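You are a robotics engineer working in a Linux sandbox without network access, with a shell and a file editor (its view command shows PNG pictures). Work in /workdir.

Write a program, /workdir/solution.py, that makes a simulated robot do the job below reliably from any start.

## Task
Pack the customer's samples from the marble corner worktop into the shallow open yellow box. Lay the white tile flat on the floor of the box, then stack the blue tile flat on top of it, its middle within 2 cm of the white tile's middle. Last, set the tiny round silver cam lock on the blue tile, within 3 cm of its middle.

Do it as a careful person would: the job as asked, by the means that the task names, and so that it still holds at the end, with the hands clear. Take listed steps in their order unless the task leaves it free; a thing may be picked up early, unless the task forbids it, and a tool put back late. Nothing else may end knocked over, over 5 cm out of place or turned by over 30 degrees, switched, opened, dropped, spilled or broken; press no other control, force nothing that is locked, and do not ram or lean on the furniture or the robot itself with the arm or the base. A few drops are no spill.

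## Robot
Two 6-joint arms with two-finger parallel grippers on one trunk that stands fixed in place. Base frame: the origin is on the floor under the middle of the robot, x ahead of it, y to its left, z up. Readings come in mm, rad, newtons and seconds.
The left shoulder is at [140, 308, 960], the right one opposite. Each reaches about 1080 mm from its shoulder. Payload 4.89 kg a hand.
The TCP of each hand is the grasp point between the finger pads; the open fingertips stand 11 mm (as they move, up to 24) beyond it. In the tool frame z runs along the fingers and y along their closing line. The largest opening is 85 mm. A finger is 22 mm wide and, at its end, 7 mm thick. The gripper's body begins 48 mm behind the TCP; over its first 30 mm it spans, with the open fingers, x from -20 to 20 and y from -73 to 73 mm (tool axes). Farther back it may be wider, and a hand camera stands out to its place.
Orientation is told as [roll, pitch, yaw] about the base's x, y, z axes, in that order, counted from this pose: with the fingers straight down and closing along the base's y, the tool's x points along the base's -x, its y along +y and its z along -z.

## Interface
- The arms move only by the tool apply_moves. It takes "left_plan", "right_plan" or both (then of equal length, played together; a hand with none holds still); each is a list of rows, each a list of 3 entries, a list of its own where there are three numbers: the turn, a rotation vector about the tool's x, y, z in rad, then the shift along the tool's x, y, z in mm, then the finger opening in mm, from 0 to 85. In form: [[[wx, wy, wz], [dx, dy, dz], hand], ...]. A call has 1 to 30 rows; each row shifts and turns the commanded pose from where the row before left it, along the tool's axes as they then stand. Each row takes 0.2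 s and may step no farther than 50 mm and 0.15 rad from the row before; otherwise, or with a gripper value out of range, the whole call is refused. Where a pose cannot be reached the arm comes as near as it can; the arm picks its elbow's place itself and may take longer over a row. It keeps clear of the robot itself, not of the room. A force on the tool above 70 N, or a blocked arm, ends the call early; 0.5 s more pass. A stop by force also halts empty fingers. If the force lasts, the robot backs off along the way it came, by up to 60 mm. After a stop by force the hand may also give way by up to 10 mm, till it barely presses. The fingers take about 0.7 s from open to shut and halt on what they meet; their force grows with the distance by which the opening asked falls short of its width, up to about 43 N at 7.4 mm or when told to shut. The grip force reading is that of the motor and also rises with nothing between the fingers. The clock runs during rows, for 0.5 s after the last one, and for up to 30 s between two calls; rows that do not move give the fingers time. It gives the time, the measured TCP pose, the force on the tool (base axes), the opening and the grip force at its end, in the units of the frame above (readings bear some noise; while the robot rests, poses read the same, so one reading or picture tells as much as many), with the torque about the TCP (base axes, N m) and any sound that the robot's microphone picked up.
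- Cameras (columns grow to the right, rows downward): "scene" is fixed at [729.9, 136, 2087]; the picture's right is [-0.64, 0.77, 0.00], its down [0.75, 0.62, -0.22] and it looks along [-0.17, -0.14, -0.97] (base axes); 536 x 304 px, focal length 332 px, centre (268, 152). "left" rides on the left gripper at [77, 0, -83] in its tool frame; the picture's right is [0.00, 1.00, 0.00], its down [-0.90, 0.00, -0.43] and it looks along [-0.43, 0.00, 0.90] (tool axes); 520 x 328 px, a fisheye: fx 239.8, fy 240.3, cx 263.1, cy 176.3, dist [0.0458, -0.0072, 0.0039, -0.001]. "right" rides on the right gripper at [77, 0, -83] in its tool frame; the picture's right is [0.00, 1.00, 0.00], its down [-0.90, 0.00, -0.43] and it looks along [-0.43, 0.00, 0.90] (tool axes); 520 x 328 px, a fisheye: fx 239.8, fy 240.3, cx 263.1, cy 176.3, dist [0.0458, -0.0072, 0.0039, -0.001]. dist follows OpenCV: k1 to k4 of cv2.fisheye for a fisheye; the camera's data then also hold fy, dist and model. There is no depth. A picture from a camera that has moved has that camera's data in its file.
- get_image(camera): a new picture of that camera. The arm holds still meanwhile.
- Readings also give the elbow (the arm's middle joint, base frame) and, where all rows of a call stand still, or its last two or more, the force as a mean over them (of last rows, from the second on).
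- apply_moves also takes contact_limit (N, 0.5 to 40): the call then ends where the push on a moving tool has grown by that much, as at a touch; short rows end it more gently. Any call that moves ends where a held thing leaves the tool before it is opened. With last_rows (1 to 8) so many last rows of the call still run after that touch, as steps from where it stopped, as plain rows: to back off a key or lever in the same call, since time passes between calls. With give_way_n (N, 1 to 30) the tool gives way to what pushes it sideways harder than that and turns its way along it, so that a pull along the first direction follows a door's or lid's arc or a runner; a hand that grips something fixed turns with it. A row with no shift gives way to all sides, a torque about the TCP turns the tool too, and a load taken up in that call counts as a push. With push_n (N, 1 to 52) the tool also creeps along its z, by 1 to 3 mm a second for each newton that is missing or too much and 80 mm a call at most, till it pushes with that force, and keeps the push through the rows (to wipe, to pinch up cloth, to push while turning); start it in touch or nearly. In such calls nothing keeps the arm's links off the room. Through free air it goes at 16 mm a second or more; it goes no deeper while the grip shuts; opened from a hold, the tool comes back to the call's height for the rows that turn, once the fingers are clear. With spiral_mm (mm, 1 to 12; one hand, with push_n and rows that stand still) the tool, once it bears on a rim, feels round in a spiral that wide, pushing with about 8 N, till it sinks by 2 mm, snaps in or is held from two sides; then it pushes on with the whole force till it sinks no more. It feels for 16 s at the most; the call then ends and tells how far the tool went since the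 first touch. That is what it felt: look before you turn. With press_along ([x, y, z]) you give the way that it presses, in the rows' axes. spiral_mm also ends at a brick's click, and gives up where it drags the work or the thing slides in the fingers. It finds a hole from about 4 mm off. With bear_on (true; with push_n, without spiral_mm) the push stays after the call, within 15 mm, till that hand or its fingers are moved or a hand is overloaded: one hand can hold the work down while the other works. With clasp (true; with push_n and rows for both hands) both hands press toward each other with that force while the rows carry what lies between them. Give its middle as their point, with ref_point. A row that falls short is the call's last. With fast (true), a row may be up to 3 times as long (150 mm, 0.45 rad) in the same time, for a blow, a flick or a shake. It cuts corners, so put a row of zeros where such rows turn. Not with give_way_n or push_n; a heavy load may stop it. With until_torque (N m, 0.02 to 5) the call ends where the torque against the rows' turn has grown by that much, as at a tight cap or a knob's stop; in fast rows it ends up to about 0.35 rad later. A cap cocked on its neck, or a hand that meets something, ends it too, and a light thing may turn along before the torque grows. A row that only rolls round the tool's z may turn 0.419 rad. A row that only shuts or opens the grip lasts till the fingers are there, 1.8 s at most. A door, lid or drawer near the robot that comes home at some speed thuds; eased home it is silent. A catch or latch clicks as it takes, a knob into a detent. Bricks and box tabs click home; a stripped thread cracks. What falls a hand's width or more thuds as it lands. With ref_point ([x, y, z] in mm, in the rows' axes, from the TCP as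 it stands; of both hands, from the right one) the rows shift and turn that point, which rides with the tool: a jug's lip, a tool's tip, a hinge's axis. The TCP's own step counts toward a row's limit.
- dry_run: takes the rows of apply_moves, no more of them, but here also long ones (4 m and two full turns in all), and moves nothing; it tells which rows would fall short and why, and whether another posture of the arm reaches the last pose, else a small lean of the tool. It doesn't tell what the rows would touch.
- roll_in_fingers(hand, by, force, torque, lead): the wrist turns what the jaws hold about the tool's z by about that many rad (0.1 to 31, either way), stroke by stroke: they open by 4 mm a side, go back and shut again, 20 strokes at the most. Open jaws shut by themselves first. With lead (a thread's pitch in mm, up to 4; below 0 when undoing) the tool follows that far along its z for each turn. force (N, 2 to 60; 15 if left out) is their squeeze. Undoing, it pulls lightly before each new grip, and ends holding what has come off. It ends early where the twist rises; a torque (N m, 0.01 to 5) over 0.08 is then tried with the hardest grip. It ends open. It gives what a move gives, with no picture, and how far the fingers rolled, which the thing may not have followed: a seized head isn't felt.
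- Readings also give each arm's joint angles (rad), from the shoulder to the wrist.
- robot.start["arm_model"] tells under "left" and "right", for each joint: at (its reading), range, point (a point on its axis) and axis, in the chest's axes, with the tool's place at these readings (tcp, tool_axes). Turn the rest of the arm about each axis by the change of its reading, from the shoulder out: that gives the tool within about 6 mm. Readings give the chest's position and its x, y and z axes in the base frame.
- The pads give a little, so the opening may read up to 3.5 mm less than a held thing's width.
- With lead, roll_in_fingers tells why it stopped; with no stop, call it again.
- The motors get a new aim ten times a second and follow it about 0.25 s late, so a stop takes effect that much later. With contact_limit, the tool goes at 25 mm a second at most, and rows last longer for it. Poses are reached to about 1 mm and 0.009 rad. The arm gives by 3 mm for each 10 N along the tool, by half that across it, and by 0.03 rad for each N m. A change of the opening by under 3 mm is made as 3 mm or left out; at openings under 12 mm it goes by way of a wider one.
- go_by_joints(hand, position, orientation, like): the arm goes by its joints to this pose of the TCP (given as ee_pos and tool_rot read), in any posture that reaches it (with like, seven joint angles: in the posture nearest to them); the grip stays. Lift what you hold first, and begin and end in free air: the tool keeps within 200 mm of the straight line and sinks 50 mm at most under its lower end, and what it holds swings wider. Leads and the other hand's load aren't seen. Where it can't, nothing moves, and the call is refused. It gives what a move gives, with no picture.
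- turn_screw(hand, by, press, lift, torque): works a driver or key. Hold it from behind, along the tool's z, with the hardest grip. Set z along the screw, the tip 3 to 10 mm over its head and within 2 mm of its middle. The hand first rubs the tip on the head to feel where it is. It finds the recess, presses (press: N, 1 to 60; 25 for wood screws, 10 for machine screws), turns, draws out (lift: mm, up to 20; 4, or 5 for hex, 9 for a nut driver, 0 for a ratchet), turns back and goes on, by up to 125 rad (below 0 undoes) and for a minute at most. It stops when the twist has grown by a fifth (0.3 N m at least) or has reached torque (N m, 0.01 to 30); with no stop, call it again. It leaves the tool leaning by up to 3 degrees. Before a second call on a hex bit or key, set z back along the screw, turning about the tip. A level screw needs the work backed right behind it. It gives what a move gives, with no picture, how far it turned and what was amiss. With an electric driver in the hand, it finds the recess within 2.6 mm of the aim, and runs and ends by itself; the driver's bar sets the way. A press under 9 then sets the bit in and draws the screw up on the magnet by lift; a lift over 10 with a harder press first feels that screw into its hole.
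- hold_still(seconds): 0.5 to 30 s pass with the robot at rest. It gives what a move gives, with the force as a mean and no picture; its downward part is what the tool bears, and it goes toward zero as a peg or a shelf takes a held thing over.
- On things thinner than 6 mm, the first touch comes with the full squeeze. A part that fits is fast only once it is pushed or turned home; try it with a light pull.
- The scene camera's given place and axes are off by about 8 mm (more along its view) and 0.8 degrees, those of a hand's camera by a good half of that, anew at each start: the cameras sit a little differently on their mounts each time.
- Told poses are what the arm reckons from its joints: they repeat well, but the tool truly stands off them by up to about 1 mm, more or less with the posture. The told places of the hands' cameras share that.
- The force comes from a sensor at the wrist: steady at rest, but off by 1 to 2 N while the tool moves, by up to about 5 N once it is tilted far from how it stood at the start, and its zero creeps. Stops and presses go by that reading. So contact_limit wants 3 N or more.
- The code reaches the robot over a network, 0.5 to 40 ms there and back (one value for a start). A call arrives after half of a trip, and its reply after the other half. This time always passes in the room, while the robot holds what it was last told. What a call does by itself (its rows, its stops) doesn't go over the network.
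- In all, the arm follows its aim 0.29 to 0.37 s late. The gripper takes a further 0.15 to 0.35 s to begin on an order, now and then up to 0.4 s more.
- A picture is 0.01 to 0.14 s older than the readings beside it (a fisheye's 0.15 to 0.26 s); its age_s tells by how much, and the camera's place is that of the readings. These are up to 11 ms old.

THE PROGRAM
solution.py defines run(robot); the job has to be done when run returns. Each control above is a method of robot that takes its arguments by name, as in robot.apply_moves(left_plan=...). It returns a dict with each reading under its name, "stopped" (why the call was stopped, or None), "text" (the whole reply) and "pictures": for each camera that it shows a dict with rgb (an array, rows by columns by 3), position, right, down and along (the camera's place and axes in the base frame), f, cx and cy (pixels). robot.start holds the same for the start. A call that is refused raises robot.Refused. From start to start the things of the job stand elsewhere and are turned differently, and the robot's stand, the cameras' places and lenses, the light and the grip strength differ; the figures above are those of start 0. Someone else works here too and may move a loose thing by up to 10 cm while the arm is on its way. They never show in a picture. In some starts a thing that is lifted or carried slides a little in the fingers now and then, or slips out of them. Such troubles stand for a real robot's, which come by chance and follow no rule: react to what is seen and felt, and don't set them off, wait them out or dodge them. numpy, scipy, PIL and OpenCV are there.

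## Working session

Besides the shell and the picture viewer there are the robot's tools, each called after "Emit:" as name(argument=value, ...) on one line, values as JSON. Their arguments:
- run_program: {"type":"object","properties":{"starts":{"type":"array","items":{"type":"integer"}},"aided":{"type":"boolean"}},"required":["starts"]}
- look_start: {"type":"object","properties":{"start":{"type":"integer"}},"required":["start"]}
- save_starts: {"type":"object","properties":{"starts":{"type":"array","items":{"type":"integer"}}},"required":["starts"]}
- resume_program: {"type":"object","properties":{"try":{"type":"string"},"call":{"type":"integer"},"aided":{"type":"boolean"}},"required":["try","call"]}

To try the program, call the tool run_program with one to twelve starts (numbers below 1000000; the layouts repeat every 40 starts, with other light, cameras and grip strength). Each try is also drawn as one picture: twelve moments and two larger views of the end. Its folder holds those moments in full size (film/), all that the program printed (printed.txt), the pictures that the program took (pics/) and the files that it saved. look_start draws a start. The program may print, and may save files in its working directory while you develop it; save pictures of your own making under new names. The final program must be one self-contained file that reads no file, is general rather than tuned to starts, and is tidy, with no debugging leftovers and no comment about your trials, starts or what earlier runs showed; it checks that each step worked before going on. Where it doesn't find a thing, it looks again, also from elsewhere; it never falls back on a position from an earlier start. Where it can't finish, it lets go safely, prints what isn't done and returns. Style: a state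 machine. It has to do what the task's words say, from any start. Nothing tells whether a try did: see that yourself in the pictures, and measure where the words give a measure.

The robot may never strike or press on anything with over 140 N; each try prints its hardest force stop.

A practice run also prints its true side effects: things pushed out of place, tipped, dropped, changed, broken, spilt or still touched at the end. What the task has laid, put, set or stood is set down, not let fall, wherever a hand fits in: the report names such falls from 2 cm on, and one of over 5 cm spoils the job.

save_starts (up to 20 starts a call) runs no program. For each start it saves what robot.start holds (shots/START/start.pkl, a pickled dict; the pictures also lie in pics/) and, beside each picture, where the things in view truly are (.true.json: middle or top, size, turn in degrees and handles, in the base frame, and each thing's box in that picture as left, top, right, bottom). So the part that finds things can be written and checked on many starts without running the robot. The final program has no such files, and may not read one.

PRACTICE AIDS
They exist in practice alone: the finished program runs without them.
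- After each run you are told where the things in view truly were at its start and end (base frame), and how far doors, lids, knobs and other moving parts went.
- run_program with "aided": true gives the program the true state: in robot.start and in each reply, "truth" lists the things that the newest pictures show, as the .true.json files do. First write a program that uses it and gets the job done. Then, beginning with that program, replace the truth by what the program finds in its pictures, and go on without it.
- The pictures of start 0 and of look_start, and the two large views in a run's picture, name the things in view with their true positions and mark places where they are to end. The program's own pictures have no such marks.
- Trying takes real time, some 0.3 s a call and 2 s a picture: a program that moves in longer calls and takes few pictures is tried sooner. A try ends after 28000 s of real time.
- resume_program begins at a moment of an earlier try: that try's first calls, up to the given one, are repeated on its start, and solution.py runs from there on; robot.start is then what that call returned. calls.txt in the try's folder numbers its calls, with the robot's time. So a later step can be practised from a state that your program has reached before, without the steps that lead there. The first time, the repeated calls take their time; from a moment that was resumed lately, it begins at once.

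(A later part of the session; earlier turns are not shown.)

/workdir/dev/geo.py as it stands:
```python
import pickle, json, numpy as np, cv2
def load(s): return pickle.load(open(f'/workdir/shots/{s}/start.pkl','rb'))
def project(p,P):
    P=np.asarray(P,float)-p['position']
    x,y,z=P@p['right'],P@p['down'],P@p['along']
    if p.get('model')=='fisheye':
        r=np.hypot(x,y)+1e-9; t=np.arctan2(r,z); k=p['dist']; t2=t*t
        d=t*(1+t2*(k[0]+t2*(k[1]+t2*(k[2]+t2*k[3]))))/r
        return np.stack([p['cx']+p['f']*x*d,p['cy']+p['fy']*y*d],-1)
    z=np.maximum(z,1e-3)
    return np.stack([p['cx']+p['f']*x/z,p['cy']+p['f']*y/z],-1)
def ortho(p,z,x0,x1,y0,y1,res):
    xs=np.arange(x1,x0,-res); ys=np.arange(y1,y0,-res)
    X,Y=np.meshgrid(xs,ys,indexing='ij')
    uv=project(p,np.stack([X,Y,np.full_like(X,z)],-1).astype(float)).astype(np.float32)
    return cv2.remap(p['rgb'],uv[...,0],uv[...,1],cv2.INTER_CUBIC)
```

View /workdir/dev/o.png

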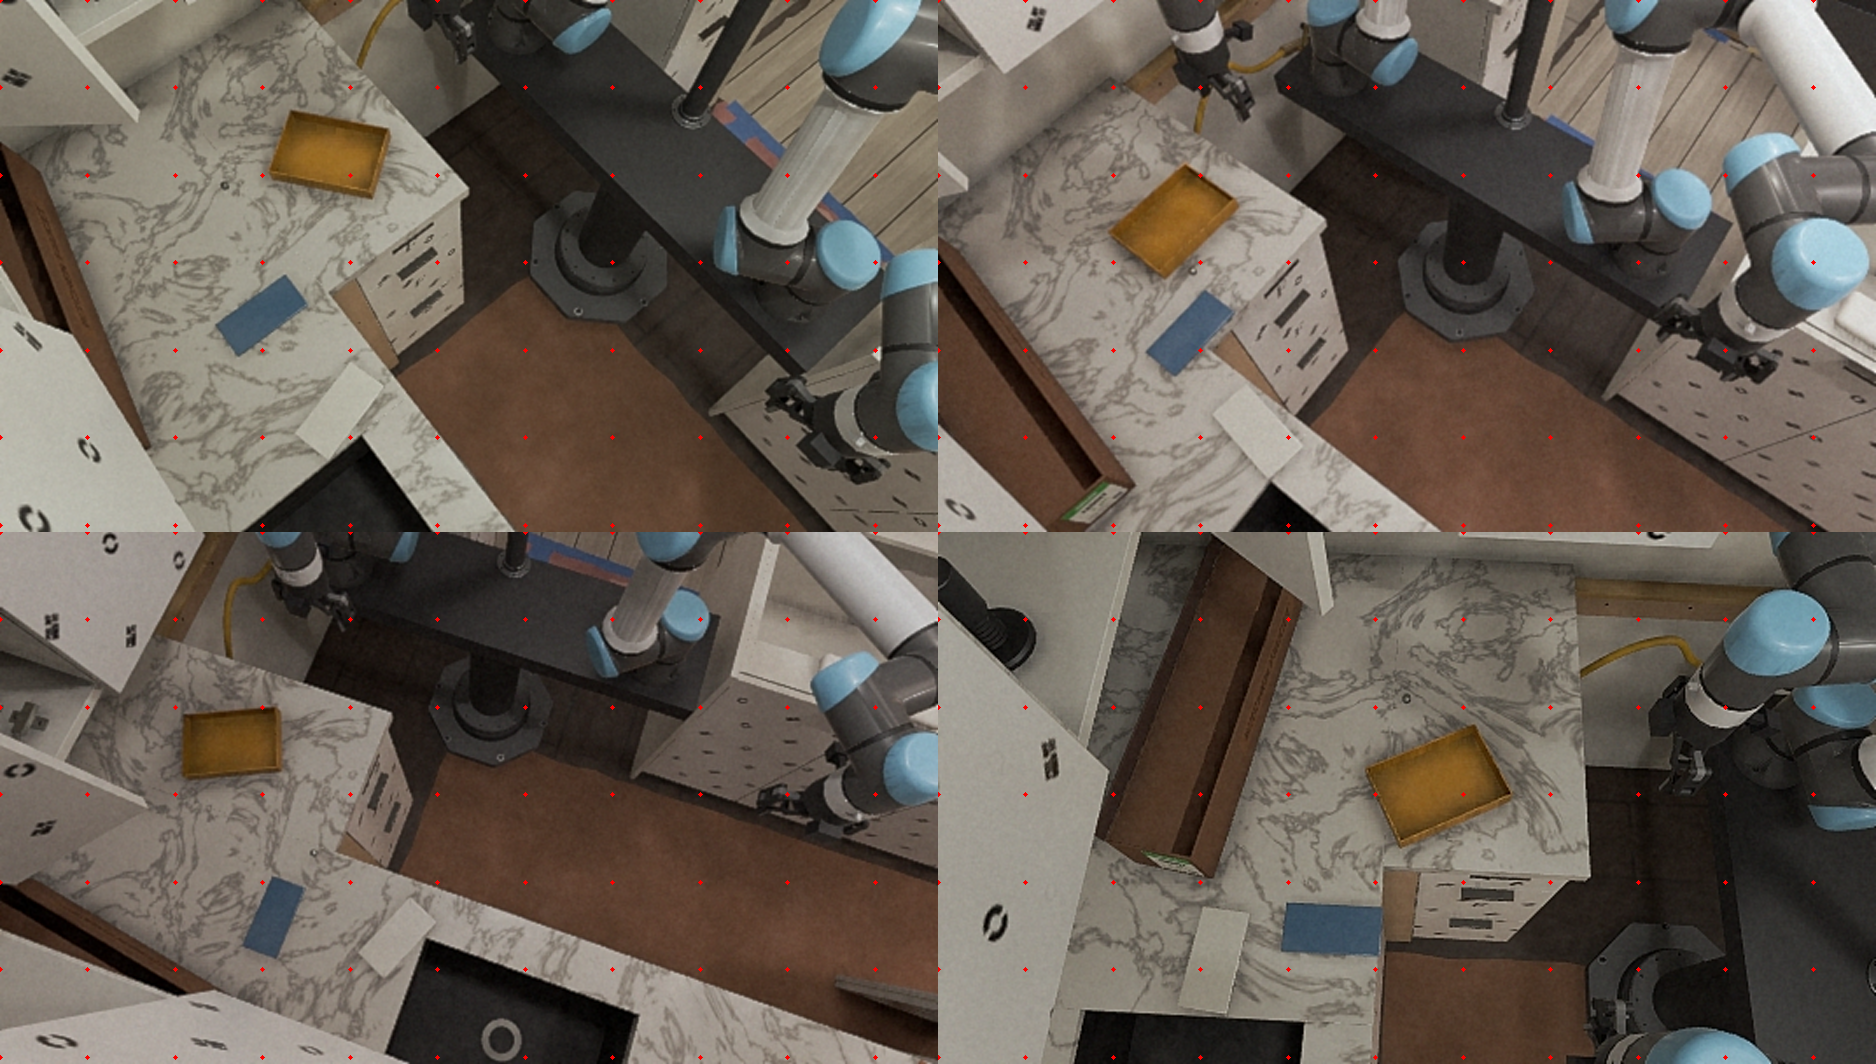

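```bash
cd /workdir; cat >> dev/geo.py <<'E'
def ray(p,u,v):
    d=p['along']+p['right']*(u-p['cx'])/p['f']+p['down']*(v-p['cy'])/p['f']
    return p['position'],d/np.linalg.norm(d)
def tri(rs):
    A=sum(np.eye(3)-np.outer(d,d) for o,d in rs); b=sum((np.eye(3)-np.outer(d,d))@o for o,d in rs)
    return np.linalg.solve(A,b)
E
python3 -c "
import sys; sys.path.insert(0,'dev')
from geo import *
P=lambda s: load(s)['pictures']['scene']
print(tri([ray(P(13),17.1,108.6),ray(P(17),84,156.6),ray(P(19),225.7,44.6)]))
print(tri([ray(P(13),26.9,48),ray(P(17),69,91.4)]))
for s,u,v in [(19,97,136),(10,80,69),(17,69,91.4),(19,410,3)]:
    o,d=ray(P(s),u,v); print(s,o+d*(1390-o[2])/d[2])
m=load(0)['arm_model']
for h in m:
    pt=np.array(m[h]['point']); print(np.linalg.norm(np.diff(pt,axis=0),axis=1))
for s in range(20): print(np.round(load(s)['right_joint angles'],2), np.round(load(s)['left_joint angles'],2))
"
```

```text
[ 849.0840873  -273.05899593 1371.77081223]
[ 741.60545585 -323.06336792 1436.5646572 ]
19 [1030.91465305  -76.90924612 1390.        ]
10 [ 828.32606179 -271.83722647 1390.        ]
17 [ 709.82626572 -362.96849999 1390.        ]
19 [ 501.13717337 -365.94849019 1390.        ]
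[138.03260484   0.         444.75374085 391.94782816 126.98913339
 141.38101004]
[137.96535797   0.         444.71991185 392.00919632 127.01653436
 141.40289955]
[-0.16 -0.54  0.    1.87  1.33  1.57 -0.16] [-0.62 -0.34  0.    1.72  1.38  1.57 -0.62]
[ 0.05 -0.36  0.    1.76  1.4   1.57  0.05] [-0.59 -0.3   0.    1.73  1.43  1.57 -0.59]
[ 0.01 -0.14  0.    1.52  1.38  1.57  0.01] [ 0.35 -0.04  0.    1.42  1.38  1.57  0.35]
[-0.12 -0.47  0.    1.67  1.21  1.57 -0.12] [-0.65 -0.32  0.    1.84  1.52  1.57 -0.65]
[ 0.3  -0.37  0.    1.7   1.33  1.57  0.3 ] [-0.67  0.03  0.    1.27  1.3   1.57 -0.67]
[-0.08 -0.47  0.    1.8   1.34  1.57 -0.09] [-0.62 -0.3   0.    1.57  1.27  1.57 -0.63]
[-0.05 -0.44  0.    1.76  1.32  1.57 -0.05] [-0.61 -0.33  0.    1.83  1.5   1.57 -0.61]
[-0.04 -0.44  0.    1.78  1.34  1.57 -0.04] [0.56 0.2  0.   1.26 1.46 1.57 0.56]
[-0.04 -0.41  0.    1.66  1.25  1.57 -0.04] [-0.66 -0.31  0.    1.7   1.39  1.57 -0.66]
[ 0.14 -0.27  0.    1.69  1.42  1.57  0.14] [-0.69  0.02  0.    1.34  1.35  1.57 -0.69]
[ 0.02 -0.4   0.    1.89  1.49  1.57  0.02] [-0.64 -0.31  0.    1.75  1.44  1.57 -0.64]
[ 0.15 -0.23  0.    1.52  1.28  1.57  0.15] [-0.72 -0.34  0.    1.83  1.49  1.57 -0.73]
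[-0.   -0.38  0.    1.66  1.28  1.57 -0.  ] [-0.65 -0.31  0.    1.77  1.46  1.57 -0.65]
[-0.05 -0.21  0.    1.75  1.54  1.57 -0.05] [-0.67 -0.31  0.    1.74  1.42  1.57 -0.67]
[-0.04 -0.41  0.    1.66  1.25  1.57 -0.04] [-0.7  -0.31  0.    1.61  1.3   1.57 -0.7 ]
[-0.13 -0.47  0.    1.66  1.19  1.57 -0.13] [-0.58 -0.3   0.    1.63  1.33  1.57 -0.58]
[-0.1  -0.24  0.    1.64  1.4   1.57 -0.1 ] [-0.67 -0.3   0.    1.58  1.28  1.57 -0.67]
[ 0.08 -0.33  0.    1.82  1.49  1.57  0.08] [-0.7   0.    0.    1.35  1.35  1.57 -0.7 ]
[-0.12 -0.52  0.    1.92  1.41  1.57 -0.12] [-0.61 -0.33  0.    1.73  1.4   1.57 -0.61]
[ 0.14 -0.28  0.    1.8   1.52  1.57  0.14] [0.24 0.08 0.   1.39 1.47 1.57 0.24]
```

```bash
cd /workdir; cat > dev/base.py <<'E'
import numpy as np, cv2, pickle, os, time
from scipy.spatial.transform import Rotation as Rot
R0=np.diag([-1.,1.,-1.])
def pose(r,h): return np.array(r[h+'_ee_pos'],float), Rot.from_euler('xyz',r[h+'_tool_rot']).as_matrix()@R0
def orient(yaw,pitch=0.,roll=0.): return Rot.from_euler('xyz',np.radians([roll,pitch,yaw])).as_matrix()@R0
class Arm:
    def __init__(s,robot,h): s.robot=robot; s.h=h; s.r=robot.start; s.w=85.; s.log=[]
    def rows(s,p1,R1,w,step=40.,turn=0.12):
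        p,R=pose(s.r,s.h); rv=Rot.from_matrix(R.T@R1).as_rotvec(); d=np.array(p1,float)-p
        n=max(1,int(np.ceil(max(np.linalg.norm(d)/step,np.linalg.norm(rv)/turn))))
        out=[]
        for i in range(n):
            Ri=R@Rot.from_rotvec(rv*i/n).as_matrix()
            out.append([(rv/n).tolist(),(Ri.T@d/n).tolist(),float(w)])
        return out
    def go(s,p1,R1,w=None,step=40.,**k):
        if w is not None: s.w=w
        rows=s.rows(p1,R1,s.w,step)
        for i in range(0,len(rows),30):
            s.r=s.robot.apply_moves(**{s.h+'_plan':rows[i:i+30]},**k)
            if s.r['stopped']: print('STOP',s.r['stopped']); break
        p,R=pose(s.r,s.h)
        print('go',np.round(p1,1),'err',np.round(p-p1,1),np.round(Rot.from_matrix(R@R1.T).as_rotvec(),4),'t',s.r['time_s'],'pics',list(s.r.get('pictures',{})),'F',s.r[s.h+'_force'],'w',s.r[s.h+'_width'],s.r[s.h+'_grasp_force'])
        return s.r
    def shot(s,tag=''):
        g=s.robot.get_image(camera=s.h)
        s.log.append(dict(tag=tag,r={k:v for k,v in s.r.items() if k!='pictures'},g=g))
        return g
E
cat dev/base.py > solution.py; cat >> solution.py <<'E'
def run(robot):
    print(os.getcwd(), os.listdir('.'), os.path.exists('/workdir/dev'))
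    print(robot.start.get('truth'))
    a=Arm(robot,'right')
    p,R=pose(a.r,'right')
    d=robot.dry_run(right_plan=a.rows([1030,40,950],orient(0),85,step=100)); print(d)
    d=robot.dry_run(right_plan=a.rows([600,-300,950],orient(0),85,step=100)); print(d)
    a.go([p[0],p[1],1040],orient(0)); print(a.r['text'])
    g=a.shot(); print({k:v for k,v in g.items() if k!='pictures'}, g['pictures']['right'].keys())
    for pos,o in [([500,-300,1040],(0,15)),([560,-300,1030],(0,0)),([700,-300,1030],(0,0)),([700,-300,1030],(-90,0)),([700,-300,1030],(-150,0)),([700,-300,1030],(0,0)),([700,-300,1030],(90,0)),([780,-100,1030],(40,0)),([830,-20,1030],(25,-15))]:
        a.go(pos,orient(*o)); a.shot()
    a.go([700,-300,1030],orient(0))
    for w in (75,50,30,14,0):
        a.go([700,-300,1030],orient(0),w); a.r=robot.hold_still(seconds=0.5); a.shot()
    pickle.dump(a.log,open('log.pkl','wb'))
E
```

```text
(no output)
```

Emit:
run_program(starts=[0], aided=true)

```text
start 0: the program ran to its end; ended at 39 s after 38 calls; force stops 0; side effects: none; picture: runs/002_start0/film.png
truly, at the start (base frame, mm): wall tile middle [895.0, 3.0, 934.0], turned 66.0 degrees; kit tray top [591.0, -308.0, 934.0], turned 62.0 degrees; wall tile middle [794.0, -235.0, 934.0], turned -90.0 degrees; cam lock middle [788.0, -474.0, 936.0], turned 30.0 degrees; kit tray middle [591.0, -308.0, 947.0], turned 62.0 degrees
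truly, at the end (base frame, mm): wall tile middle [895.0, 3.0, 934.0], turned 66.0 degrees; kit tray top [591.0, -308.0, 934.0], turned 62.0 degrees; wall tile middle [794.0, -235.0, 934.0], turned -90.0 degrees; cam lock middle [788.0, -474.0, 936.0], turned 30.0 degrees; kit tray middle [591.0, -308.0, 947.0], turned 62.0 degrees; left base top drawer middle [598.0, -343.0, 787.0], slid to 0.0 (shut 0.0, open 380.0); faucet carton middle [1042.0, -425.0, 1005.0], turned 171.0 degrees; hinge plate middle [795.0, -448.0, 1412.0], turned -176.0 degrees; hinge plate middle [797.0, -515.0, 1412.0], turned -180.0 degrees
truly, parts that move: left base top drawer slides from 0 (shut) to 380 (open) mm: 0 at the start, 0 to 0 on the way, 0 at the end
aw': 66.0, 'tilt': 0, 'foot_top_z': [930.0, 938.0]}, {'name': 'kit tray', 'top': [591.0, -308.0, 934.0], 'size': [184.0, 124.0], 'yaw': 62.0}, {'name': 'wall tile', 'centre': [794.0, -235.0, 934.0], 'size': [75.0, 150.0, 8.0], 'yaw': -90.0, 'tilt': 0, 'foot_top_z': [930.0, 938.0]}, {'name': 'cam lock', 'centre': [788.0, -474.0, 936.0], 'size': [14.0, 14.0, 12.0], 'yaw': 30.0, 'tilt': 0, 'foot_top_z': [930.0, 942.0]}, {'name': 'kit tray', 'centre': [591.0, -308.0, 947.0], 'size': [200.0, 140.0, 35.0], 'yaw': 62.0, 'tilt': 0, 'foot_top_z': [930.0, 965.0]}, {'name': 'left base top drawer', 'centre': [598.0, -343.0, 787.0], 'handles': [[598.0, -126.0, 889.0]], 'moves': 'slides', 'axis': [0.0, 1.0, 0.0], 'now': 0.0, 'shut_open': [0.0, 380.0]}]} dict_keys(['position', 'right', 'down', 'along', 'f', 'cx', 'cy', 'fy', 'dist', 'model', 'age_s', 'rgb'])
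go [ 500 -300 1040] err [ 1.4 -0.3  0.2] [ 0.0019 -0.0018 -0.0055] t 3.1 pics [] F [-0.6, 0.3, 0.9] w 85.2 0.2
go [ 560 -300 1030] err [-0.3  0.3  0.1] [-0.005 -0.002  0.002] t 4.4 pics [] F [-0.1, 0.0, -0.2] w 85.2 0.0
go [ 700 -300 1030] err [-0.2  0.2 -0.1] [ 0.    -0.002  0.002] t 6.1 pics [] F [-0.2, 0.3, 0.0] w 85.2 0.0
go [ 700 -300 1030] err [ 0.   0.3 -0.3] [-0.002   0.003  -0.0032] t 9.5 pics [] F [0.2, 0.1, 0.1] w 85.2 0.1
go [ 700 -300 1030] err [0.2 0.1 0.3] [ 0.0042  0.0047 -0.    ] t 12.0 pics [] F [-0.1, 0.2, -0.1] w 85.2 0.1
go [ 700 -300 1030] err [ 0.3 -0.2  0. ] [-0.002 -0.     0.001] t 17.0 pics [] F [-0.2, 0.1, -0.3] w 85.2 0.0
go [ 700 -300 1030] err [ 0.2 -0.1 -0.1] [ 0.002   0.002  -0.0018] t 20.5 pics [] F [0.3, 0.2, 0.0] w 85.2 0.0
go [ 780 -100 1030] err [-0.5  0.5  0.8] [-0.0061 -0.0051  0.0019] t 22.7 pics [] F [-0.1, 0.1, 0.0] w 85.2 0.1
go [ 830  -20 1030] err [ 0.1 -0.1  0. ] [ 0.0044 -0.0004 -0.0013] t 24.2 pics [] F [0.4, 0.4, -0.7] w 85.2 0.1
go [ 700 -300 1030] err [ 0.1 -0.2  0. ] [ 0.004 -0.006  0.003] t 26.4 pics [] F [-0.2, 0.5, 0.2] w 85.2 0.0
go [ 700 -300 1030] err [ 0.2 -0.2  0. ] [-0.002  0.004  0.004] t 27.9 pics [] F [0.2, 0.5, 0.3] w 75.3 0.0
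go [ 700 -300 1030] err [ 0.2 -0.2 -0.1] [-0.002  0.004 -0.005] t 30.4 pics [] F [-0.1, 0.6, 0.1] w 50.4 0.0
go [ 700 -300 1030] err [-0.5  0.3  0. ] [ 0.002 -0.002  0.   ] t 33.0 pics [] F [0.1, 0.5, -0.1] w 30.3 0.0
go [ 700 -300 1030] err [ 0.2 -0.3 -0.1] [ 0.002 -0.002  0.   ] t 35.5 pics [] F [0.2, 0.4, 0.1] w 14.4 0.1
go [ 700 -300 1030] err [ 0.2 -0.3 -0.1] [ 0.002 -0.002  0.   ] t 38.0 pics [] F [0.2, 0.4, 0.3] w 0.0 32.1
```

```bash
cd /workdir; ls runs/002_start0 runs/002_start0/pics | head -30; cut -c1-900 runs/002_start0/printed.txt | head -40; head -5 runs/002_start0/calls.txt | cut -c1-300
python3 -c "
import pickle,cv2,numpy as np
L=pickle.load(open('runs/002_start0/log.pkl','rb'))
ims=[l['g']['pictures']['right']['rgb'][...,::-1] for l in L]
cv2.imwrite('dev/o.png',np.vstack([np.hstack(ims[i:i+3]) for i in range(0,15,3)]))
"
```

```text
runs/002_start0:
calls.txt
film
film.png
log.pkl
pics
printed.txt
solution.py

runs/002_start0/pics:
000_left.json
000_left.png
000_right.json
000_right.png
000_scene.json
000_scene.png
004_right.json
004_right.png
006_right.json
006_right.png
008_right.json
008_right.png
011_right.json
011_right.png
013_right.json
013_right.png
016_right.json
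016_right.png
019_right.json
019_right.png
/workdir/runs/002_start0 ['.link', 'solution.py', 'printed.txt', 'pics'] True
[{'name': 'wall tile', 'centre': [895.0, 3.0, 934.0], 'size': [75.0, 150.0, 8.0], 'yaw': 66.0, 'tilt': 0, 'foot_top_z': [930.0, 938.0]}, {'name': 'kit tray', 'top': [591.0, -308.0, 934.0], 'size': [184.0, 124.0], 'yaw': 62.0}, {'name': 'wall tile', 'centre': [794.0, -235.0, 934.0], 'size': [75.0, 150.0, 8.0], 'yaw': -90.0, 'tilt': 0, 'foot_top_z': [930.0, 938.0]}, {'name': 'cam lock', 'centre': [788.0, -474.0, 936.0], 'size': [14.0, 14.0, 12.0], 'yaw': 30.0, 'tilt': 0, 'foot_top_z': [930.0, 942.0]}, {'name': 'kit tray', 'centre': [591.0, -308.0, 947.0], 'size': [200.0, 140.0, 35.0], 'yaw': 62.0, 'tilt': 0, 'foot_top_z': [930.0, 965.0]}]
{'stopped': None, 'text': 'right hand would fall short: row 7, 8, 9 (row 7: joint 3 at its end (1 is at the shoulder); short by 24.0 mm and 0.0 rad; no clear posture reaches the last pose from here)', 'right hand would fall short': 'row 7, 8, 9 (row 7: joint 3 at its end (1 is at the shoulder); short by 24.0 mm and 0.0 rad; no clear posture reaches the last pose from here)', 'truth': [{'name': 'wall tile', 'centre': [895.0, 3.0, 934.0], 'size': [75.0, 150.0, 8.0], 'yaw': 66.0, 'tilt': 0, 'foot_top_z': [930.0, 938.0]}, {'name': 'kit tray', 'top': [591.0, -308.0, 934.0], 'size': [184.0, 124.0], 'yaw': 62.0}, {'name': 'wall tile', 'centre': [794.0, -235.0, 934.0], 'size': [75.0, 150.0, 8.0], 'yaw': -90.0, 'tilt': 0, 'foot_top_z': [930.0, 938.0]}, {'name': 'cam lock', 'centre': [788.0, -474.0, 936.0], 'size': [14.0, 14.0, 12.0], 'yaw': 30.0, 'tilt': 0, 'foot_top_z': [930.0, 942.0]}, {'name':
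{'stopped': None, 'text': 'every row is in reach', 'every row is in reach': '', 'truth': [{'name': 'wall tile', 'centre': [895.0, 3.0, 934.0], 'size': [75.0, 150.0, 8.0], 'yaw': 66.0, 'tilt': 0, 'foot_top_z': [930.0, 938.0]}, {'name': 'kit tray', 'top': [591.0, -308.0, 934.0], 'size': [184.0, 124.0], 'yaw': 62.0}, {'name': 'wall tile', 'centre': [794.0, -235.0, 934.0], 'size': [75.0, 150.0, 8.0], 'yaw': -90.0, 'tilt': 0, 'foot_top_z': [930.0, 938.0]}, {'name': 'cam lock', 'centre': [788.0, -474.0, 936.0], 'size': [14.0, 14.0, 12.0], 'yaw': 30.0, 'tilt': 0, 'foot_top_z': [930.0, 942.0]}, {'name': 'kit tray', 'centre': [591.0, -308.0, 947.0], 'size': [200.0, 140.0, 35.0], 'yaw': 62.0, 'tilt': 0, 'foot_top_z': [930.0, 965.0]}], 'pictures': {}}
go [ 340.4 -329.4 1040. ] err [-0.7  0.2  0.2] [0.002 0.003 0.002] t 1.5 pics [] F [0.1, -0.1, 0.3] w 85.2 0.1
time_s: 1.5
left_ee_pos: [417.9, 511.9, 1192.1]
left_tool_rot: [0.0, 0.0, 0.0]
left_force: [0.2, -0.2, -0.4]
left_ft_torque: [0.03, 0.03, 0.0]
left_width: 85.2
left_grasp_force: 0.0
left_joint angles: [-0.621, -0.339, 0.0, 1.721, 1.384, 1.571, -0.623]
left_elbow: [-49.9, 331.7, 1361.0]
right_ee_pos: [339.7, -329.2, 1040.2]
right_tool_rot: [0.002, 0.003, 0.002]
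right_force: [0.1, -0.1, 0.3]
right_ft_torque: [0.02, 0.01, 0.01]
right_width: 85.2
right_grasp_force: 0.1
right_joint angles: [-0.161, -0.565, 0.0, 2.229, 1.66, 1.571, -0.162]
right_elbow: [-164.1, -377.1, 1319.1]
right joints allow a turn about the tool's z of: [3.142, -2.793]
chest position: [-0.1, -0.1, 960.1]
chest axes: [[1.0, 0.0, 0.0], [0.0, 1.0, 0.0], [0.0, 0.0, 1.0]]
{'stopped': None, 'text': 'taken', 'taken': '', 'truth': [{'name': 'wall tile', 'centre': [895.0, 3.0, 934.0], 'size': [75.0, 150.0, 8.0], 'yaw': 66.0, 'tilt': 0, 'foot_top_z': [930.0, 938.0]}, {'name': 'kit tray', 'top': [591.0, -308.0, 934.0], 'size': [184.0, 124.0], 'yaw': 62.0}, {'name': 'wall tile', 'centre': [794.0, -235.0, 934.0], 'size': [75.0, 150.0, 8.0], 'yaw': -90.0, 'tilt': 0, 'foot_top_z': [930.0, 938.0]}, {'name': 'cam lock', 'centre': [788.0, -474.0, 936.0], 'size': [14.0, 14.0, 12.0], 'yaw': 30.0, 'tilt': 0, 'foot_top_z': [930.0, 942.0]}, {'name': 'kit tray', 'centre': [591.0, -308.0, 947.0], 'size': [200.0, 140.0, 35.0], 'yaw': 62.0, 'tilt': 0, 'foot_top_z': [930.0, 965.0]}, {'name': 'left base top drawer', 'centre': [598.0, -343.0, 787.0], 'handles': [[598.0, -126.0, 889.0]], 'moves': 'slides', 'axis': [0.0, 1.0, 0.0], 'now': 0.0, 'shut_open': [0.0, 380.0]}]} dict_keys
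go [ 500 -300 1040] err [ 1.4 -0.3  0.2] [ 0.0019 -0.0018 -0.0055] t 3.1 pics [] F [-0.6, 0.3, 0.9] w 85.2 0.2
go [ 560 -300 1030] err [-0.3  0.3  0.1] [-0.005 -0.002  0.002] t 4.4 pics [] F [-0.1, 0.0, -0.2] w 85.2 0.0
go [ 700 -300 1030] err [-0.2  0.2 -0.1] [ 0.    -0.002  0.002] t 6.1 pics [] F [-0.2, 0.3, 0.0] w 85.2 0.0
go [ 700 -300 1030] err [ 0.   0.3 -0.3] [-0.002   0.003  -0.0032] t 9.5 pics [] F [0.2, 0.1, 0.1] w 85.2 0.1
go [ 700 -300 1030] err [0.2 0.1 0.3] [ 0.0042  0.0047 -0.    ] t 12.0 pics [] F [-0.1, 0.2, -0.1] w 85.2 0.1
go [ 700 -300 1030] err [ 0.3 -0.2  0. ] [-0.002 -0.     0.001] t 17.0 pics [] F [-0.2, 0.1, -0.3] w 85.2 0.0
go [ 700 -300 1030] err [ 0.2 -0.1 -0.1] [ 0.002   0.002  -0.0018] t 20.5 pics [] F [0.3, 0.2, 0.0] w 85.2 0.0
go [ 780 -100 1030] err [-0.5  0.5  0.8] [-0.0061 -0.0051  0.0019] t 22.7 pics [] F [-0.1, 0.1, 0.0] w 85.2 0.1
go [ 830  -20 1030] err [ 0.1 -0.1  0. ] [ 0.0044 -0.0004 -0.0013] t 24.2 pics [] F [0.4, 0.4, -0.7] w 85.2 0.1
go [ 700 -300 1030] err [ 0.1 -0.2  0. ] [ 0.004 -0.006  0.003] t 26.4 pics [] F [-0.2, 0.5, 0.2] w 85.2 0.0
go [ 700 -300 1030] err [ 0.2 -0.2  0. ] [-0.002  0.004  0.004] t 27.9 pics [] F [0.2, 0.5, 0.3] w 75.3 0.0
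go [ 700 -300 1030] err [ 0.2 -0.2 -0.1] [-0.002  0.004 -0.005] t 30.4 pics [] F [-0.1, 0.6, 0.1] w 50.4 0.0
go [ 700 -300 1030] err [-0.5  0.3  0. ] [ 0.002 -0.002  0.   ] t 33.0 pics [] F [0.1, 0.5, -0.1] w 30.3 0.0
go [ 700 -300 1030] err [ 0.2 -0.3 -0.1] [ 0.002 -0.002  0.   ] t 35.5 pics [] F [0.2, 0.4, 0.1] w 14.4 0.1
1 0.0 s dry_run
2 0.0 s dry_run
3 1.5 s apply_moves
4 1.5 s get_image
5 3.1 s apply_moves
```

View /workdir/dev/o.png

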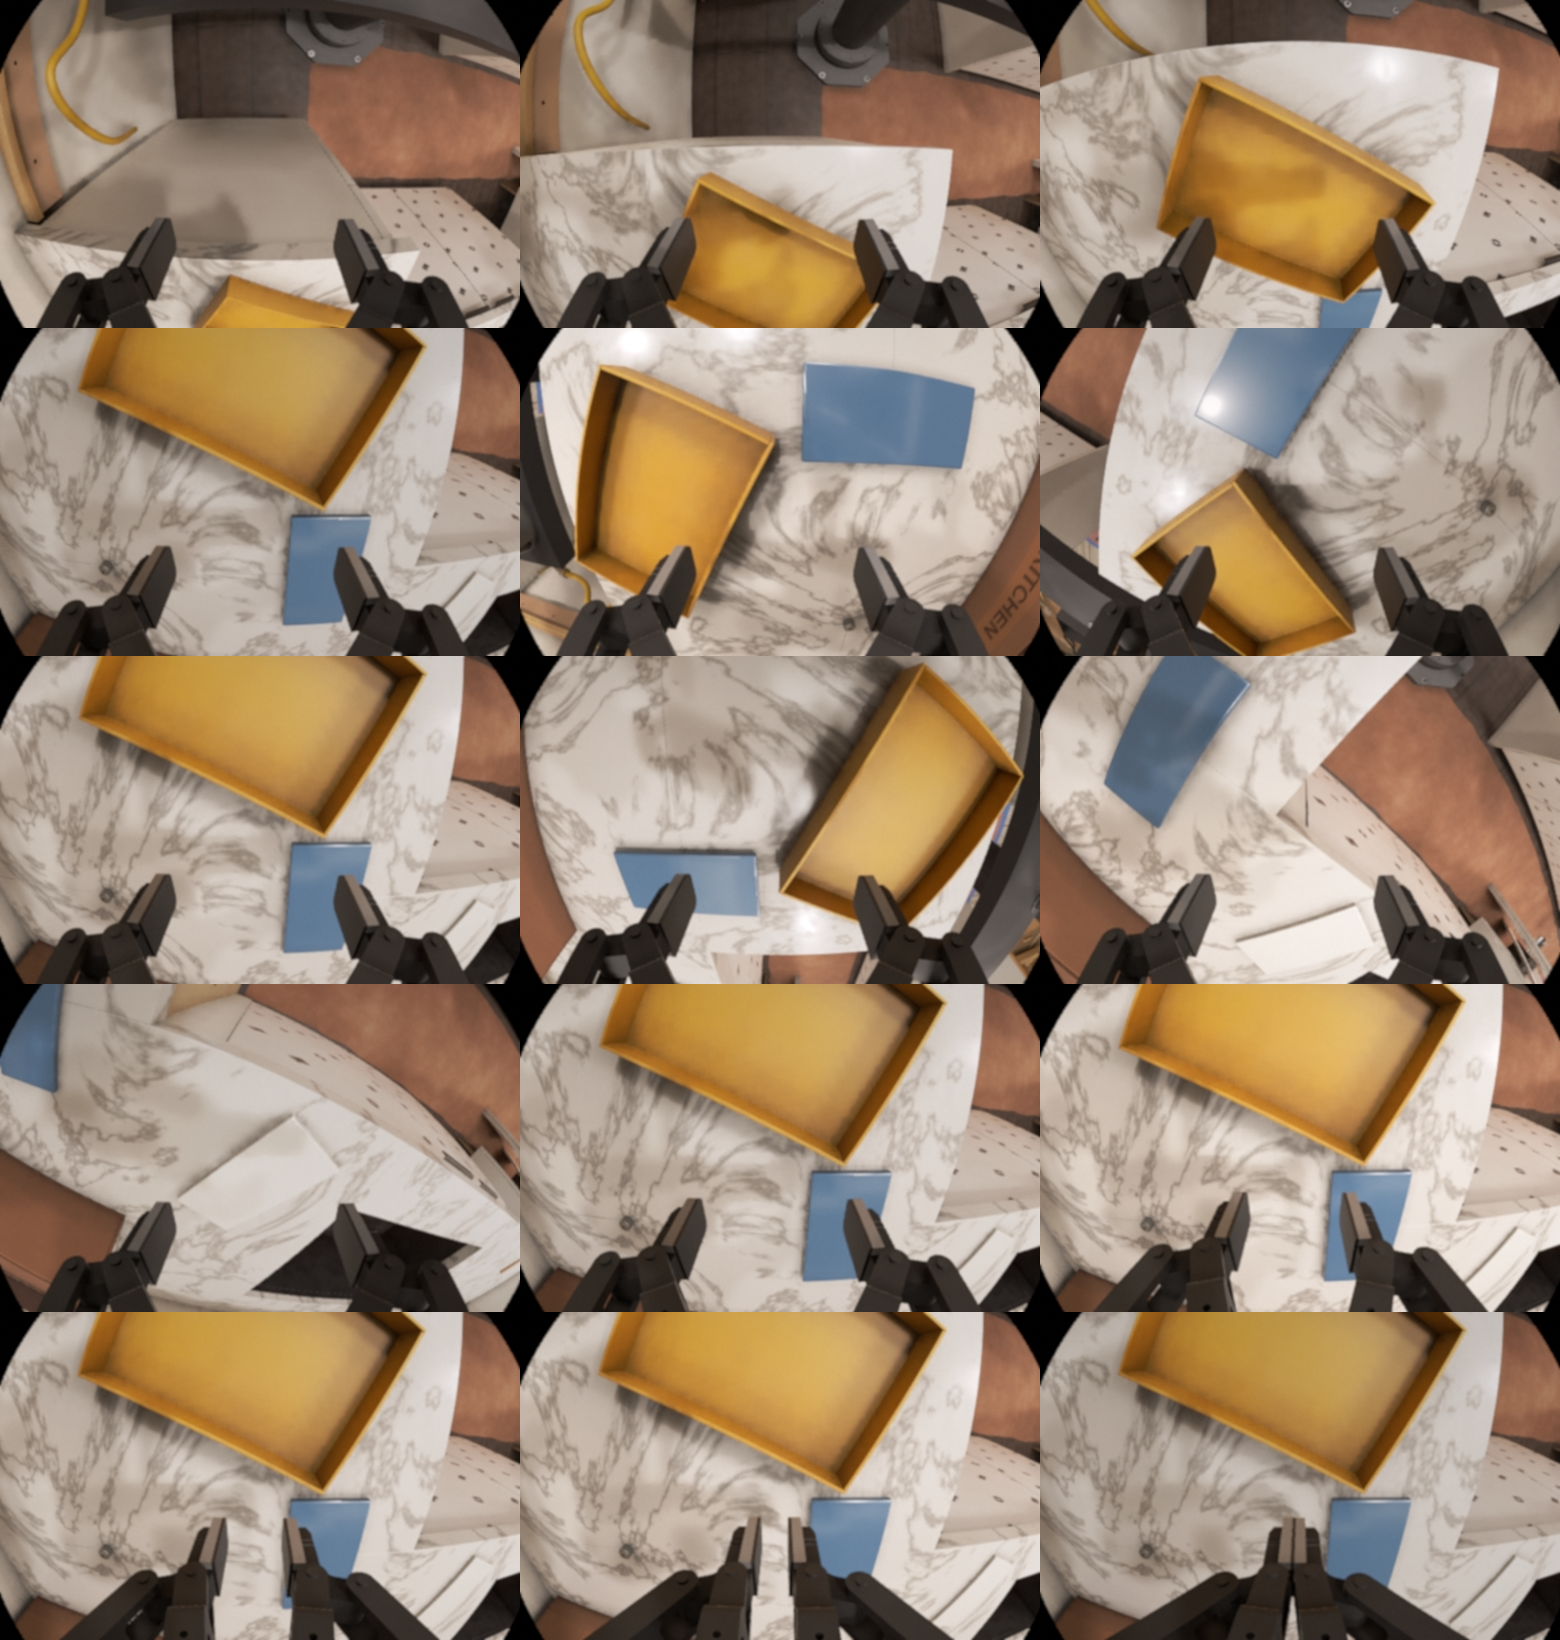

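```bash
cd /workdir; cat > dev/kin.py <<'E'
import numpy as np
from scipy.spatial.transform import Rotation as Rot
def wrap(a,period=2*np.pi): return (a+period/2)%period-period/2
def attitude(yaw,tilt):
    cy,sy,ct,st=np.cos(yaw),np.sin(yaw),np.cos(tilt),np.sin(tilt)
    return np.array([[-cy*ct,-sy,-cy*st],[-sy*ct,cy,-sy*st],[st,0,-ct]])
class Kin:
    def __init__(s,start,h):
        m=start['arm_model'][h]; pt=np.array(m['point'])+start['chest position']; ax=np.array(m['axis'])
        tcp=np.array(m['tcp'])+start['chest position']; z=np.array(m['tool_axes'])[2]
        n=ax[1]; flat=lambda v:np.linalg.norm(v-n*(v@n))
        s.base=pt[0]; s.upper=flat(pt[3]-pt[1]); s.fore=flat(pt[4]-pt[3]); s.link=abs((pt[6]-pt[5])@ax[5]); s.hand=(tcp-pt[5])@z; s.side=(pt[5]-pt[0])@n
    def ik(s,p,R):
        z=R[:,2]; w=p-s.hand*z-s.base
        az=np.arctan2(w[1],w[0])-np.arcsin(s.side/np.hypot(w[0],w[1]))
        n=np.array([-np.sin(az),np.cos(az),0]); a=np.cross(z,n); a/=np.linalg.norm(a)
        w1=w-s.link*a-s.side*n; d=np.linalg.norm(w1)
        roll=np.arctan2(a@R[:,1],-a@R[:,0])
        return az,s.upper+s.fore-d,roll
E
python3 -c "
import sys; sys.path.insert(0,'dev')
from geo import *; from kin import *; from base import pose
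st=load(0)
for h in ('left','right'):
    k=Kin(st,h); print(vars(k), k.ik(*pose(st,h)), st[h+'_joint angles'])
k=Kin(st,'right')
for l in pickle.load(open('runs/002_start0/log.pkl','rb'))[:10]:
    az,m,roll=k.ik(*pose(l['r'],'right')); d=k.upper+k.fore-m
    print(np.round([az,np.arccos((d*d-k.upper**2-k.fore**2)/2/k.upper/k.fore),roll],3), l['r']['right_joint angles'])
k=Kin(st,'left')
for t in (30,40,45,50,55):
  print(t,[np.round(k.ik(np.array([1034-20*np.sin(np.radians(t)),38+6,958.]),attitude(np.radians(y),np.radians(t))),2) for y in (140,160,180)])
"
cat dev/base.py > solution.py; cat >> solution.py <<'E'
def tr(r): return [(t['name'],t['centre'],t.get('yaw'),t.get('tilt')) for t in r['truth'] if 'centre' in t and t['name'] in('wall tile','cam lock')]
def run(robot):
    a=Arm(robot,'right')
    p,R=pose(a.r,'right')
    a.go([p[0],p[1],1040],orient(0))
    a.go([850,-180,1000],orient(0))
    for w,t in ((85,0),(75,0),(50,0),(30,0),(14,0),(75,20),(75,-20),(40,35)):
        a.go([850,-180,975],orient(0,t),w); a.r=robot.hold_still(seconds=0.5)
        a.go([850,-180,930],orient(0,t),w,step=5,contact_limit=4)
        a.r=robot.hold_still(seconds=0.5); print('   rest',w,t,a.r['right_ee_pos'],a.r['right_force'])
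    a.go([850,-180,1000],orient(0),85)
    a.go([600,-300,1030],orient(0))
    b=Arm(robot,'left')
    b.go([650,200,1080],orient(60,0),40)
    b.go([800,150,1030],orient(130,30))
    b.go([1000,55,990],orient(135,48)); print(tr(b.shot()))
    b.go([1010,55,968],orient(135,48))
    b.go([1010,55,945],orient(135,48),step=3,contact_limit=5)
    p,R=pose(b.r,'left')
    b.go(p-[0,0,2],orient(135,48))
    p,R=pose(b.r,'left'); print(b.r['text'])
    for i in range(1,4):
        b.go(p+[-10*i,3*i,0],orient(135-10*i,48),step=5); print(tr(b.shot()))
    p,R=pose(b.r,'left')
    b.go(p+[-20,0,40],R); print(tr(b.shot()))
    pickle.dump(b.log,open('log.pkl','wb'))
E
```

```text
{'base': array([ 59.9, 419.9, 960.1]), 'upper': np.float64(425.0055583156632), 'fore': np.float64(391.9478279932954), 'link': np.float64(99.96046999999997), 'hand': np.float64(241.98388000000008), 'side': np.float64(-133.97198000000003)} (np.float64(0.6224319819815194), np.float64(283.6056817668307), np.float64(0.6224319819815194)) [-0.621, -0.339, 0.0, 1.721, 1.384, 1.571, -0.623]
{'base': array([  59.9, -420.1,  960.1]), 'upper': np.float64(424.98832283610534), 'fore': np.float64(392.0091960398064), 'link': np.float64(100.02412), 'hand': np.float64(242.04968000000005), 'side': np.float64(133.96836000000002)} (np.float64(-0.15870740607685008), np.float64(329.46188503219634), np.float64(-0.16070709016770404)) [-0.161, -0.538, 0.0, 1.866, 1.326, 1.571, -0.162]
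[-0.16   2.229 -0.162] [-0.161, -0.565, 0.0, 2.229, 1.66, 1.571, -0.162]
[-0.03   1.74  -0.024] [-0.03, 0.049, 0.0, 1.74, 1.529, 1.576, -0.023]
[-0.025  1.814 -0.027] [-0.026, 0.049, 0.0, 1.813, 1.862, 1.576, -0.026]
[-0.021  1.418 -0.023] [-0.023, 0.37, 0.0, 1.417, 1.789, 1.571, -0.023]
[-0.02   1.412  1.554] [-0.021, 0.374, 0.0, 1.412, 1.782, 1.573, 1.553]
[-0.023  1.41   2.595] [-0.023, 0.374, 0.0, 1.41, 1.78, 1.567, 2.595]
[-0.021  1.414 -0.022] [-0.023, 0.372, 0.0, 1.414, 1.787, 1.573, -0.024]
[-0.023  1.413 -1.592] [-0.023, 0.374, 0.0, 1.414, 1.785, 1.569, -1.592]
[ 0.25  0.85 -0.45] [0.25, 0.731, 0.0, 0.852, 1.585, 1.578, -0.45]
[ 0.314  0.815 -0.116] [0.314, 0.801, 0.0, 0.817, 1.878, 1.536, -0.115]
30 [array([ -0.18, -20.86,  -2.69]), array([ -0.23, -15.37,  -3.04]), array([ -0.27, -24.16,   2.9 ])]
40 [array([-0.16, 12.29, -2.72]), array([-0.22, 18.47, -3.05]), array([-0.29,  6.87,  2.92])]
45 [array([-0.16, 25.89, -2.74]), array([-0.22, 32.32, -3.05]), array([-0.29, 19.36,  2.93])]
50 [array([-0.15, 37.11, -2.77]), array([-0.22, 43.83, -3.06]), array([-0.3 , 29.55,  2.95])]
55 [array([-0.14, 45.69, -2.8 ]), array([-0.22, 52.81, -3.07]), array([-0.3 , 37.27,  2.97])]
```

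Emit:
run_program(starts=[19], aided=true)

```text
start 19: the program ran to its end; ended at 68 s after 51 calls; force stops 0; side effects: none; picture: runs/003_start19/film.png
truly, at the start (base frame, mm): wall tile middle [1034.0, 38.0, 934.0], turned 175.0 degrees; kit tray top [708.0, -257.0, 934.0], turned -153.0 degrees; wall tile middle [861.0, -15.0, 934.0], turned -90.0 degrees; cam lock middle [768.0, -422.0, 936.0], turned 84.0 degrees; kit tray middle [708.0, -257.0, 947.0], turned -153.0 degrees; left base top drawer middle [598.0, -343.0, 787.0], slid to 0.0 (shut 0.0, open 380.0)
truly, at the end (base frame, mm): wall tile middle [1022.0, 37.0, 934.0], turned 170.0 degrees; kit tray top [708.0, -257.0, 934.0], turned -153.0 degrees; wall tile middle [861.0, -15.0, 934.0], turned -90.0 degrees; cam lock middle [768.0, -422.0, 936.0], turned 84.0 degrees; kit tray middle [708.0, -257.0, 947.0], turned -153.0 degrees; left base top drawer middle [598.0, -343.0, 787.0], slid to 0.0 (shut 0.0, open 380.0)
truly, parts that move: left base top drawer slides from 0 (shut) to 380 (open) mm: 0 at the start, 0 to 0 on the way, 0 at the end
005  0.0031] t 59.4 pics [] F [0.7, -1.0, -1.1] w 40.4 0.1
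[('wall tile', [1034.0, 38.0, 934.0], 175.0, 0), ('wall tile', [861.0, -15.0, 934.0], -90.0, 0), ('cam lock', [768.0, -422.0, 936.0], 84.0, 0)]
go [1010   55  968] err [0.  0.5 0.4] [-0.0009 -0.0037 -0.007 ] t 60.3 pics [] F [1.1, -1.4, -0.8] w 40.4 0.2
STOP stopped in row 5 (left hand): the force on the tool changed by as much as was asked; the commanded pose now lies on the row's line, as far along as the tool got
go [1010   55  945] err [-0.1  0.8 17.2] [-0.0035 -0.0082 -0.0055] t 61.9 pics [] F [0.9, -1.0, -0.4] w 40.4 0.1
go [1009.9   55.8  960.2] err [-0.1 -0.1  2. ] [ 0.0031 -0.0007  0.0028] t 62.7 pics [] F [1.1, -1.6, 2.7] w 40.4 0.1
time_s: 62.7
left_ee_pos: [1009.8, 55.7, 962.2]
left_tool_rot: [-0.004, 0.836, 2.356]
left_force: [1.1, -1.6, 2.7]
left_ft_torque: [0.08, 0.07, 0.02]
left_width: 40.4
left_grasp_force: 0.1
left_joint angles: [0.124, 1.14, 0.0, 0.632, 2.492, 1.101, 2.662]
left_elbow: [442.1, 365.2, 1136.9]
right_ee_pos: [600.3, -299.6, 1030.1]
right_tool_rot: [-0.002, 0.002, -0.002]
right_force: [0.1, -0.8, -0.8]
right_ft_torque: [0.1, -0.01, 0.0]
right_width: 85.2
right_grasp_force: 0.1
right_joint angles: [-0.024, 0.143, 0.0, 1.707, 1.848, 1.573, -0.023]
right_elbow: [121.0, -415.0, 1381.2]
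left joints allow a turn about the tool's z of: [5.585, -0.349]
chest position: [-0.2, -0.1, 960.1]
chest axes: [[1.0, 0.0, 0.0001], [0.0, 1.0, 0.0], [-0.0001, 0.0, 1.0]]
go [999.8  58.7 962.2] err [ 0.4 -0.3  0.2] [0.0031 0.0022 0.0053] t 64.0 pics [] F [1.3, -0.7, 2.1] w 40.4 0.4
[('wall tile', [1026.0, 37.0, 934.0], 170.0, 0), ('wall tile', [861.0, -15.0, 934.0], -90.0, 0), ('cam lock', [768.0, -422.0, 936.0], 84.0, 0)]
go [989.8  61.7 962.2] err [ 0.4  0.  -0.2] [-0.0038 -0.0018 -0.0001] t 65.3 pics [] F [3.7, -2.8, 4.3] w 40.4 1.0
[('wall tile', [1025.0, 37.0, 934.0], 170.0, 0), ('wall tile', [861.0, -15.0, 934.0], -90.0, 0), ('cam lock', [768.0, -422.0, 936.0], 84.0, 0)]
go [979.8  64.7 962.2] err [ 0.1  0.3 -0.2] [ 0.0071 -0.0044  0.0001] t 66.6 pics [] F [3.7, -1.1, 4.1] w 40.8 1.8
[('wall tile', [1023.0, 37.0, 934.0], 170.0, 0), ('wall tile', [861.0, -15.0, 934.0], -90.0, 0), ('cam lock', [768.0, -422.0, 936.0], 84.0, 0)]
go [ 959.9   65.  1002. ] err [-0.2 -0.4 -1.7] [-0.0024  0.0126  0.001 ] t 67.7 pics [] F [1.3, -1.5, -0.9] w 40.4 0.1
[('wall tile', [1022.0, 37.0, 934.0], 170.0, 0), ('wall tile', [861.0, -15.0, 934.0], -90.0, 0), ('cam lock', [768.0, -422.0, 936.0], 84.0, 0)]
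```

```bash
cd /workdir; grep -E "rest|go \[ 850 -180  930" runs/003_start19/printed.txt | cut -c1-200
```

```text
go [ 850 -180  930] err [ 0.3 -0.1 10.3] [0.    0.003 0.   ] t 8.6 pics [] F [-0.4, -0.3, 0.9] w 85.2 0.4
   rest 85 0 [850.3, -180.1, 940.3] [-0.5, -0.3, 0.1]
go [ 850 -180  930] err [-0.4 -0.1 13.7] [0. 0. 0.] t 14.3 pics [] F [-1.1, -0.2, 1.5] w 75.2 0.2
   rest 75 0 [849.6, -180.2, 943.8] [-1.0, -0.6, 0.9]
go [ 850 -180  930] err [ 0.   0.1 20.4] [ 0.    -0.002  0.   ] t 19.8 pics [] F [-0.1, -1.1, 0.8] w 50.4 0.5
   rest 50 0 [850.0, -179.9, 950.4] [-0.3, -1.1, 0.6]
go [ 850 -180  930] err [ 0.2  0.2 23. ] [0. 0. 0.] t 25.2 pics [] F [-0.6, -0.8, 0.5] w 30.4 0.2
   rest 30 0 [850.3, -179.7, 953.0] [-0.1, -0.8, -0.2]
go [ 850 -180  930] err [ 0.1 -0.2 23.6] [0. 0. 0.] t 30.6 pics [] F [-0.6, 0.0, 0.7] w 14.4 0.0
   rest 14 0 [850.2, -180.2, 953.6] [-0.5, -0.4, 0.0]
go [ 850 -180  930] err [-2.4 -1.  27.7] [ 0.     -0.0911  0.    ] t 35.8 pics [] F [0.5, -0.8, -0.9] w 75.2 0.1
   rest 75 20 [847.4, -181.0, 957.8] [0.5, -1.0, -1.0]
go [ 850 -180  930] err [-0.3  0.3 17. ] [0.0009 0.0031 0.0003] t 42.2 pics [] F [-1.2, 0.4, 0.7] w 75.2 0.3
   rest 75 -20 [849.7, -179.8, 947.0] [-0.7, -0.1, 0.6]
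go [ 850 -180  930] err [-2.5  0.  32.7] [-0.0046 -0.3609  0.0021] t 47.0 pics [] F [0.1, -0.9, -0.2] w 40.0 0.1
   rest 40 35 [847.5, -180.0, 962.7] [0.5, -0.9, -0.7]
```

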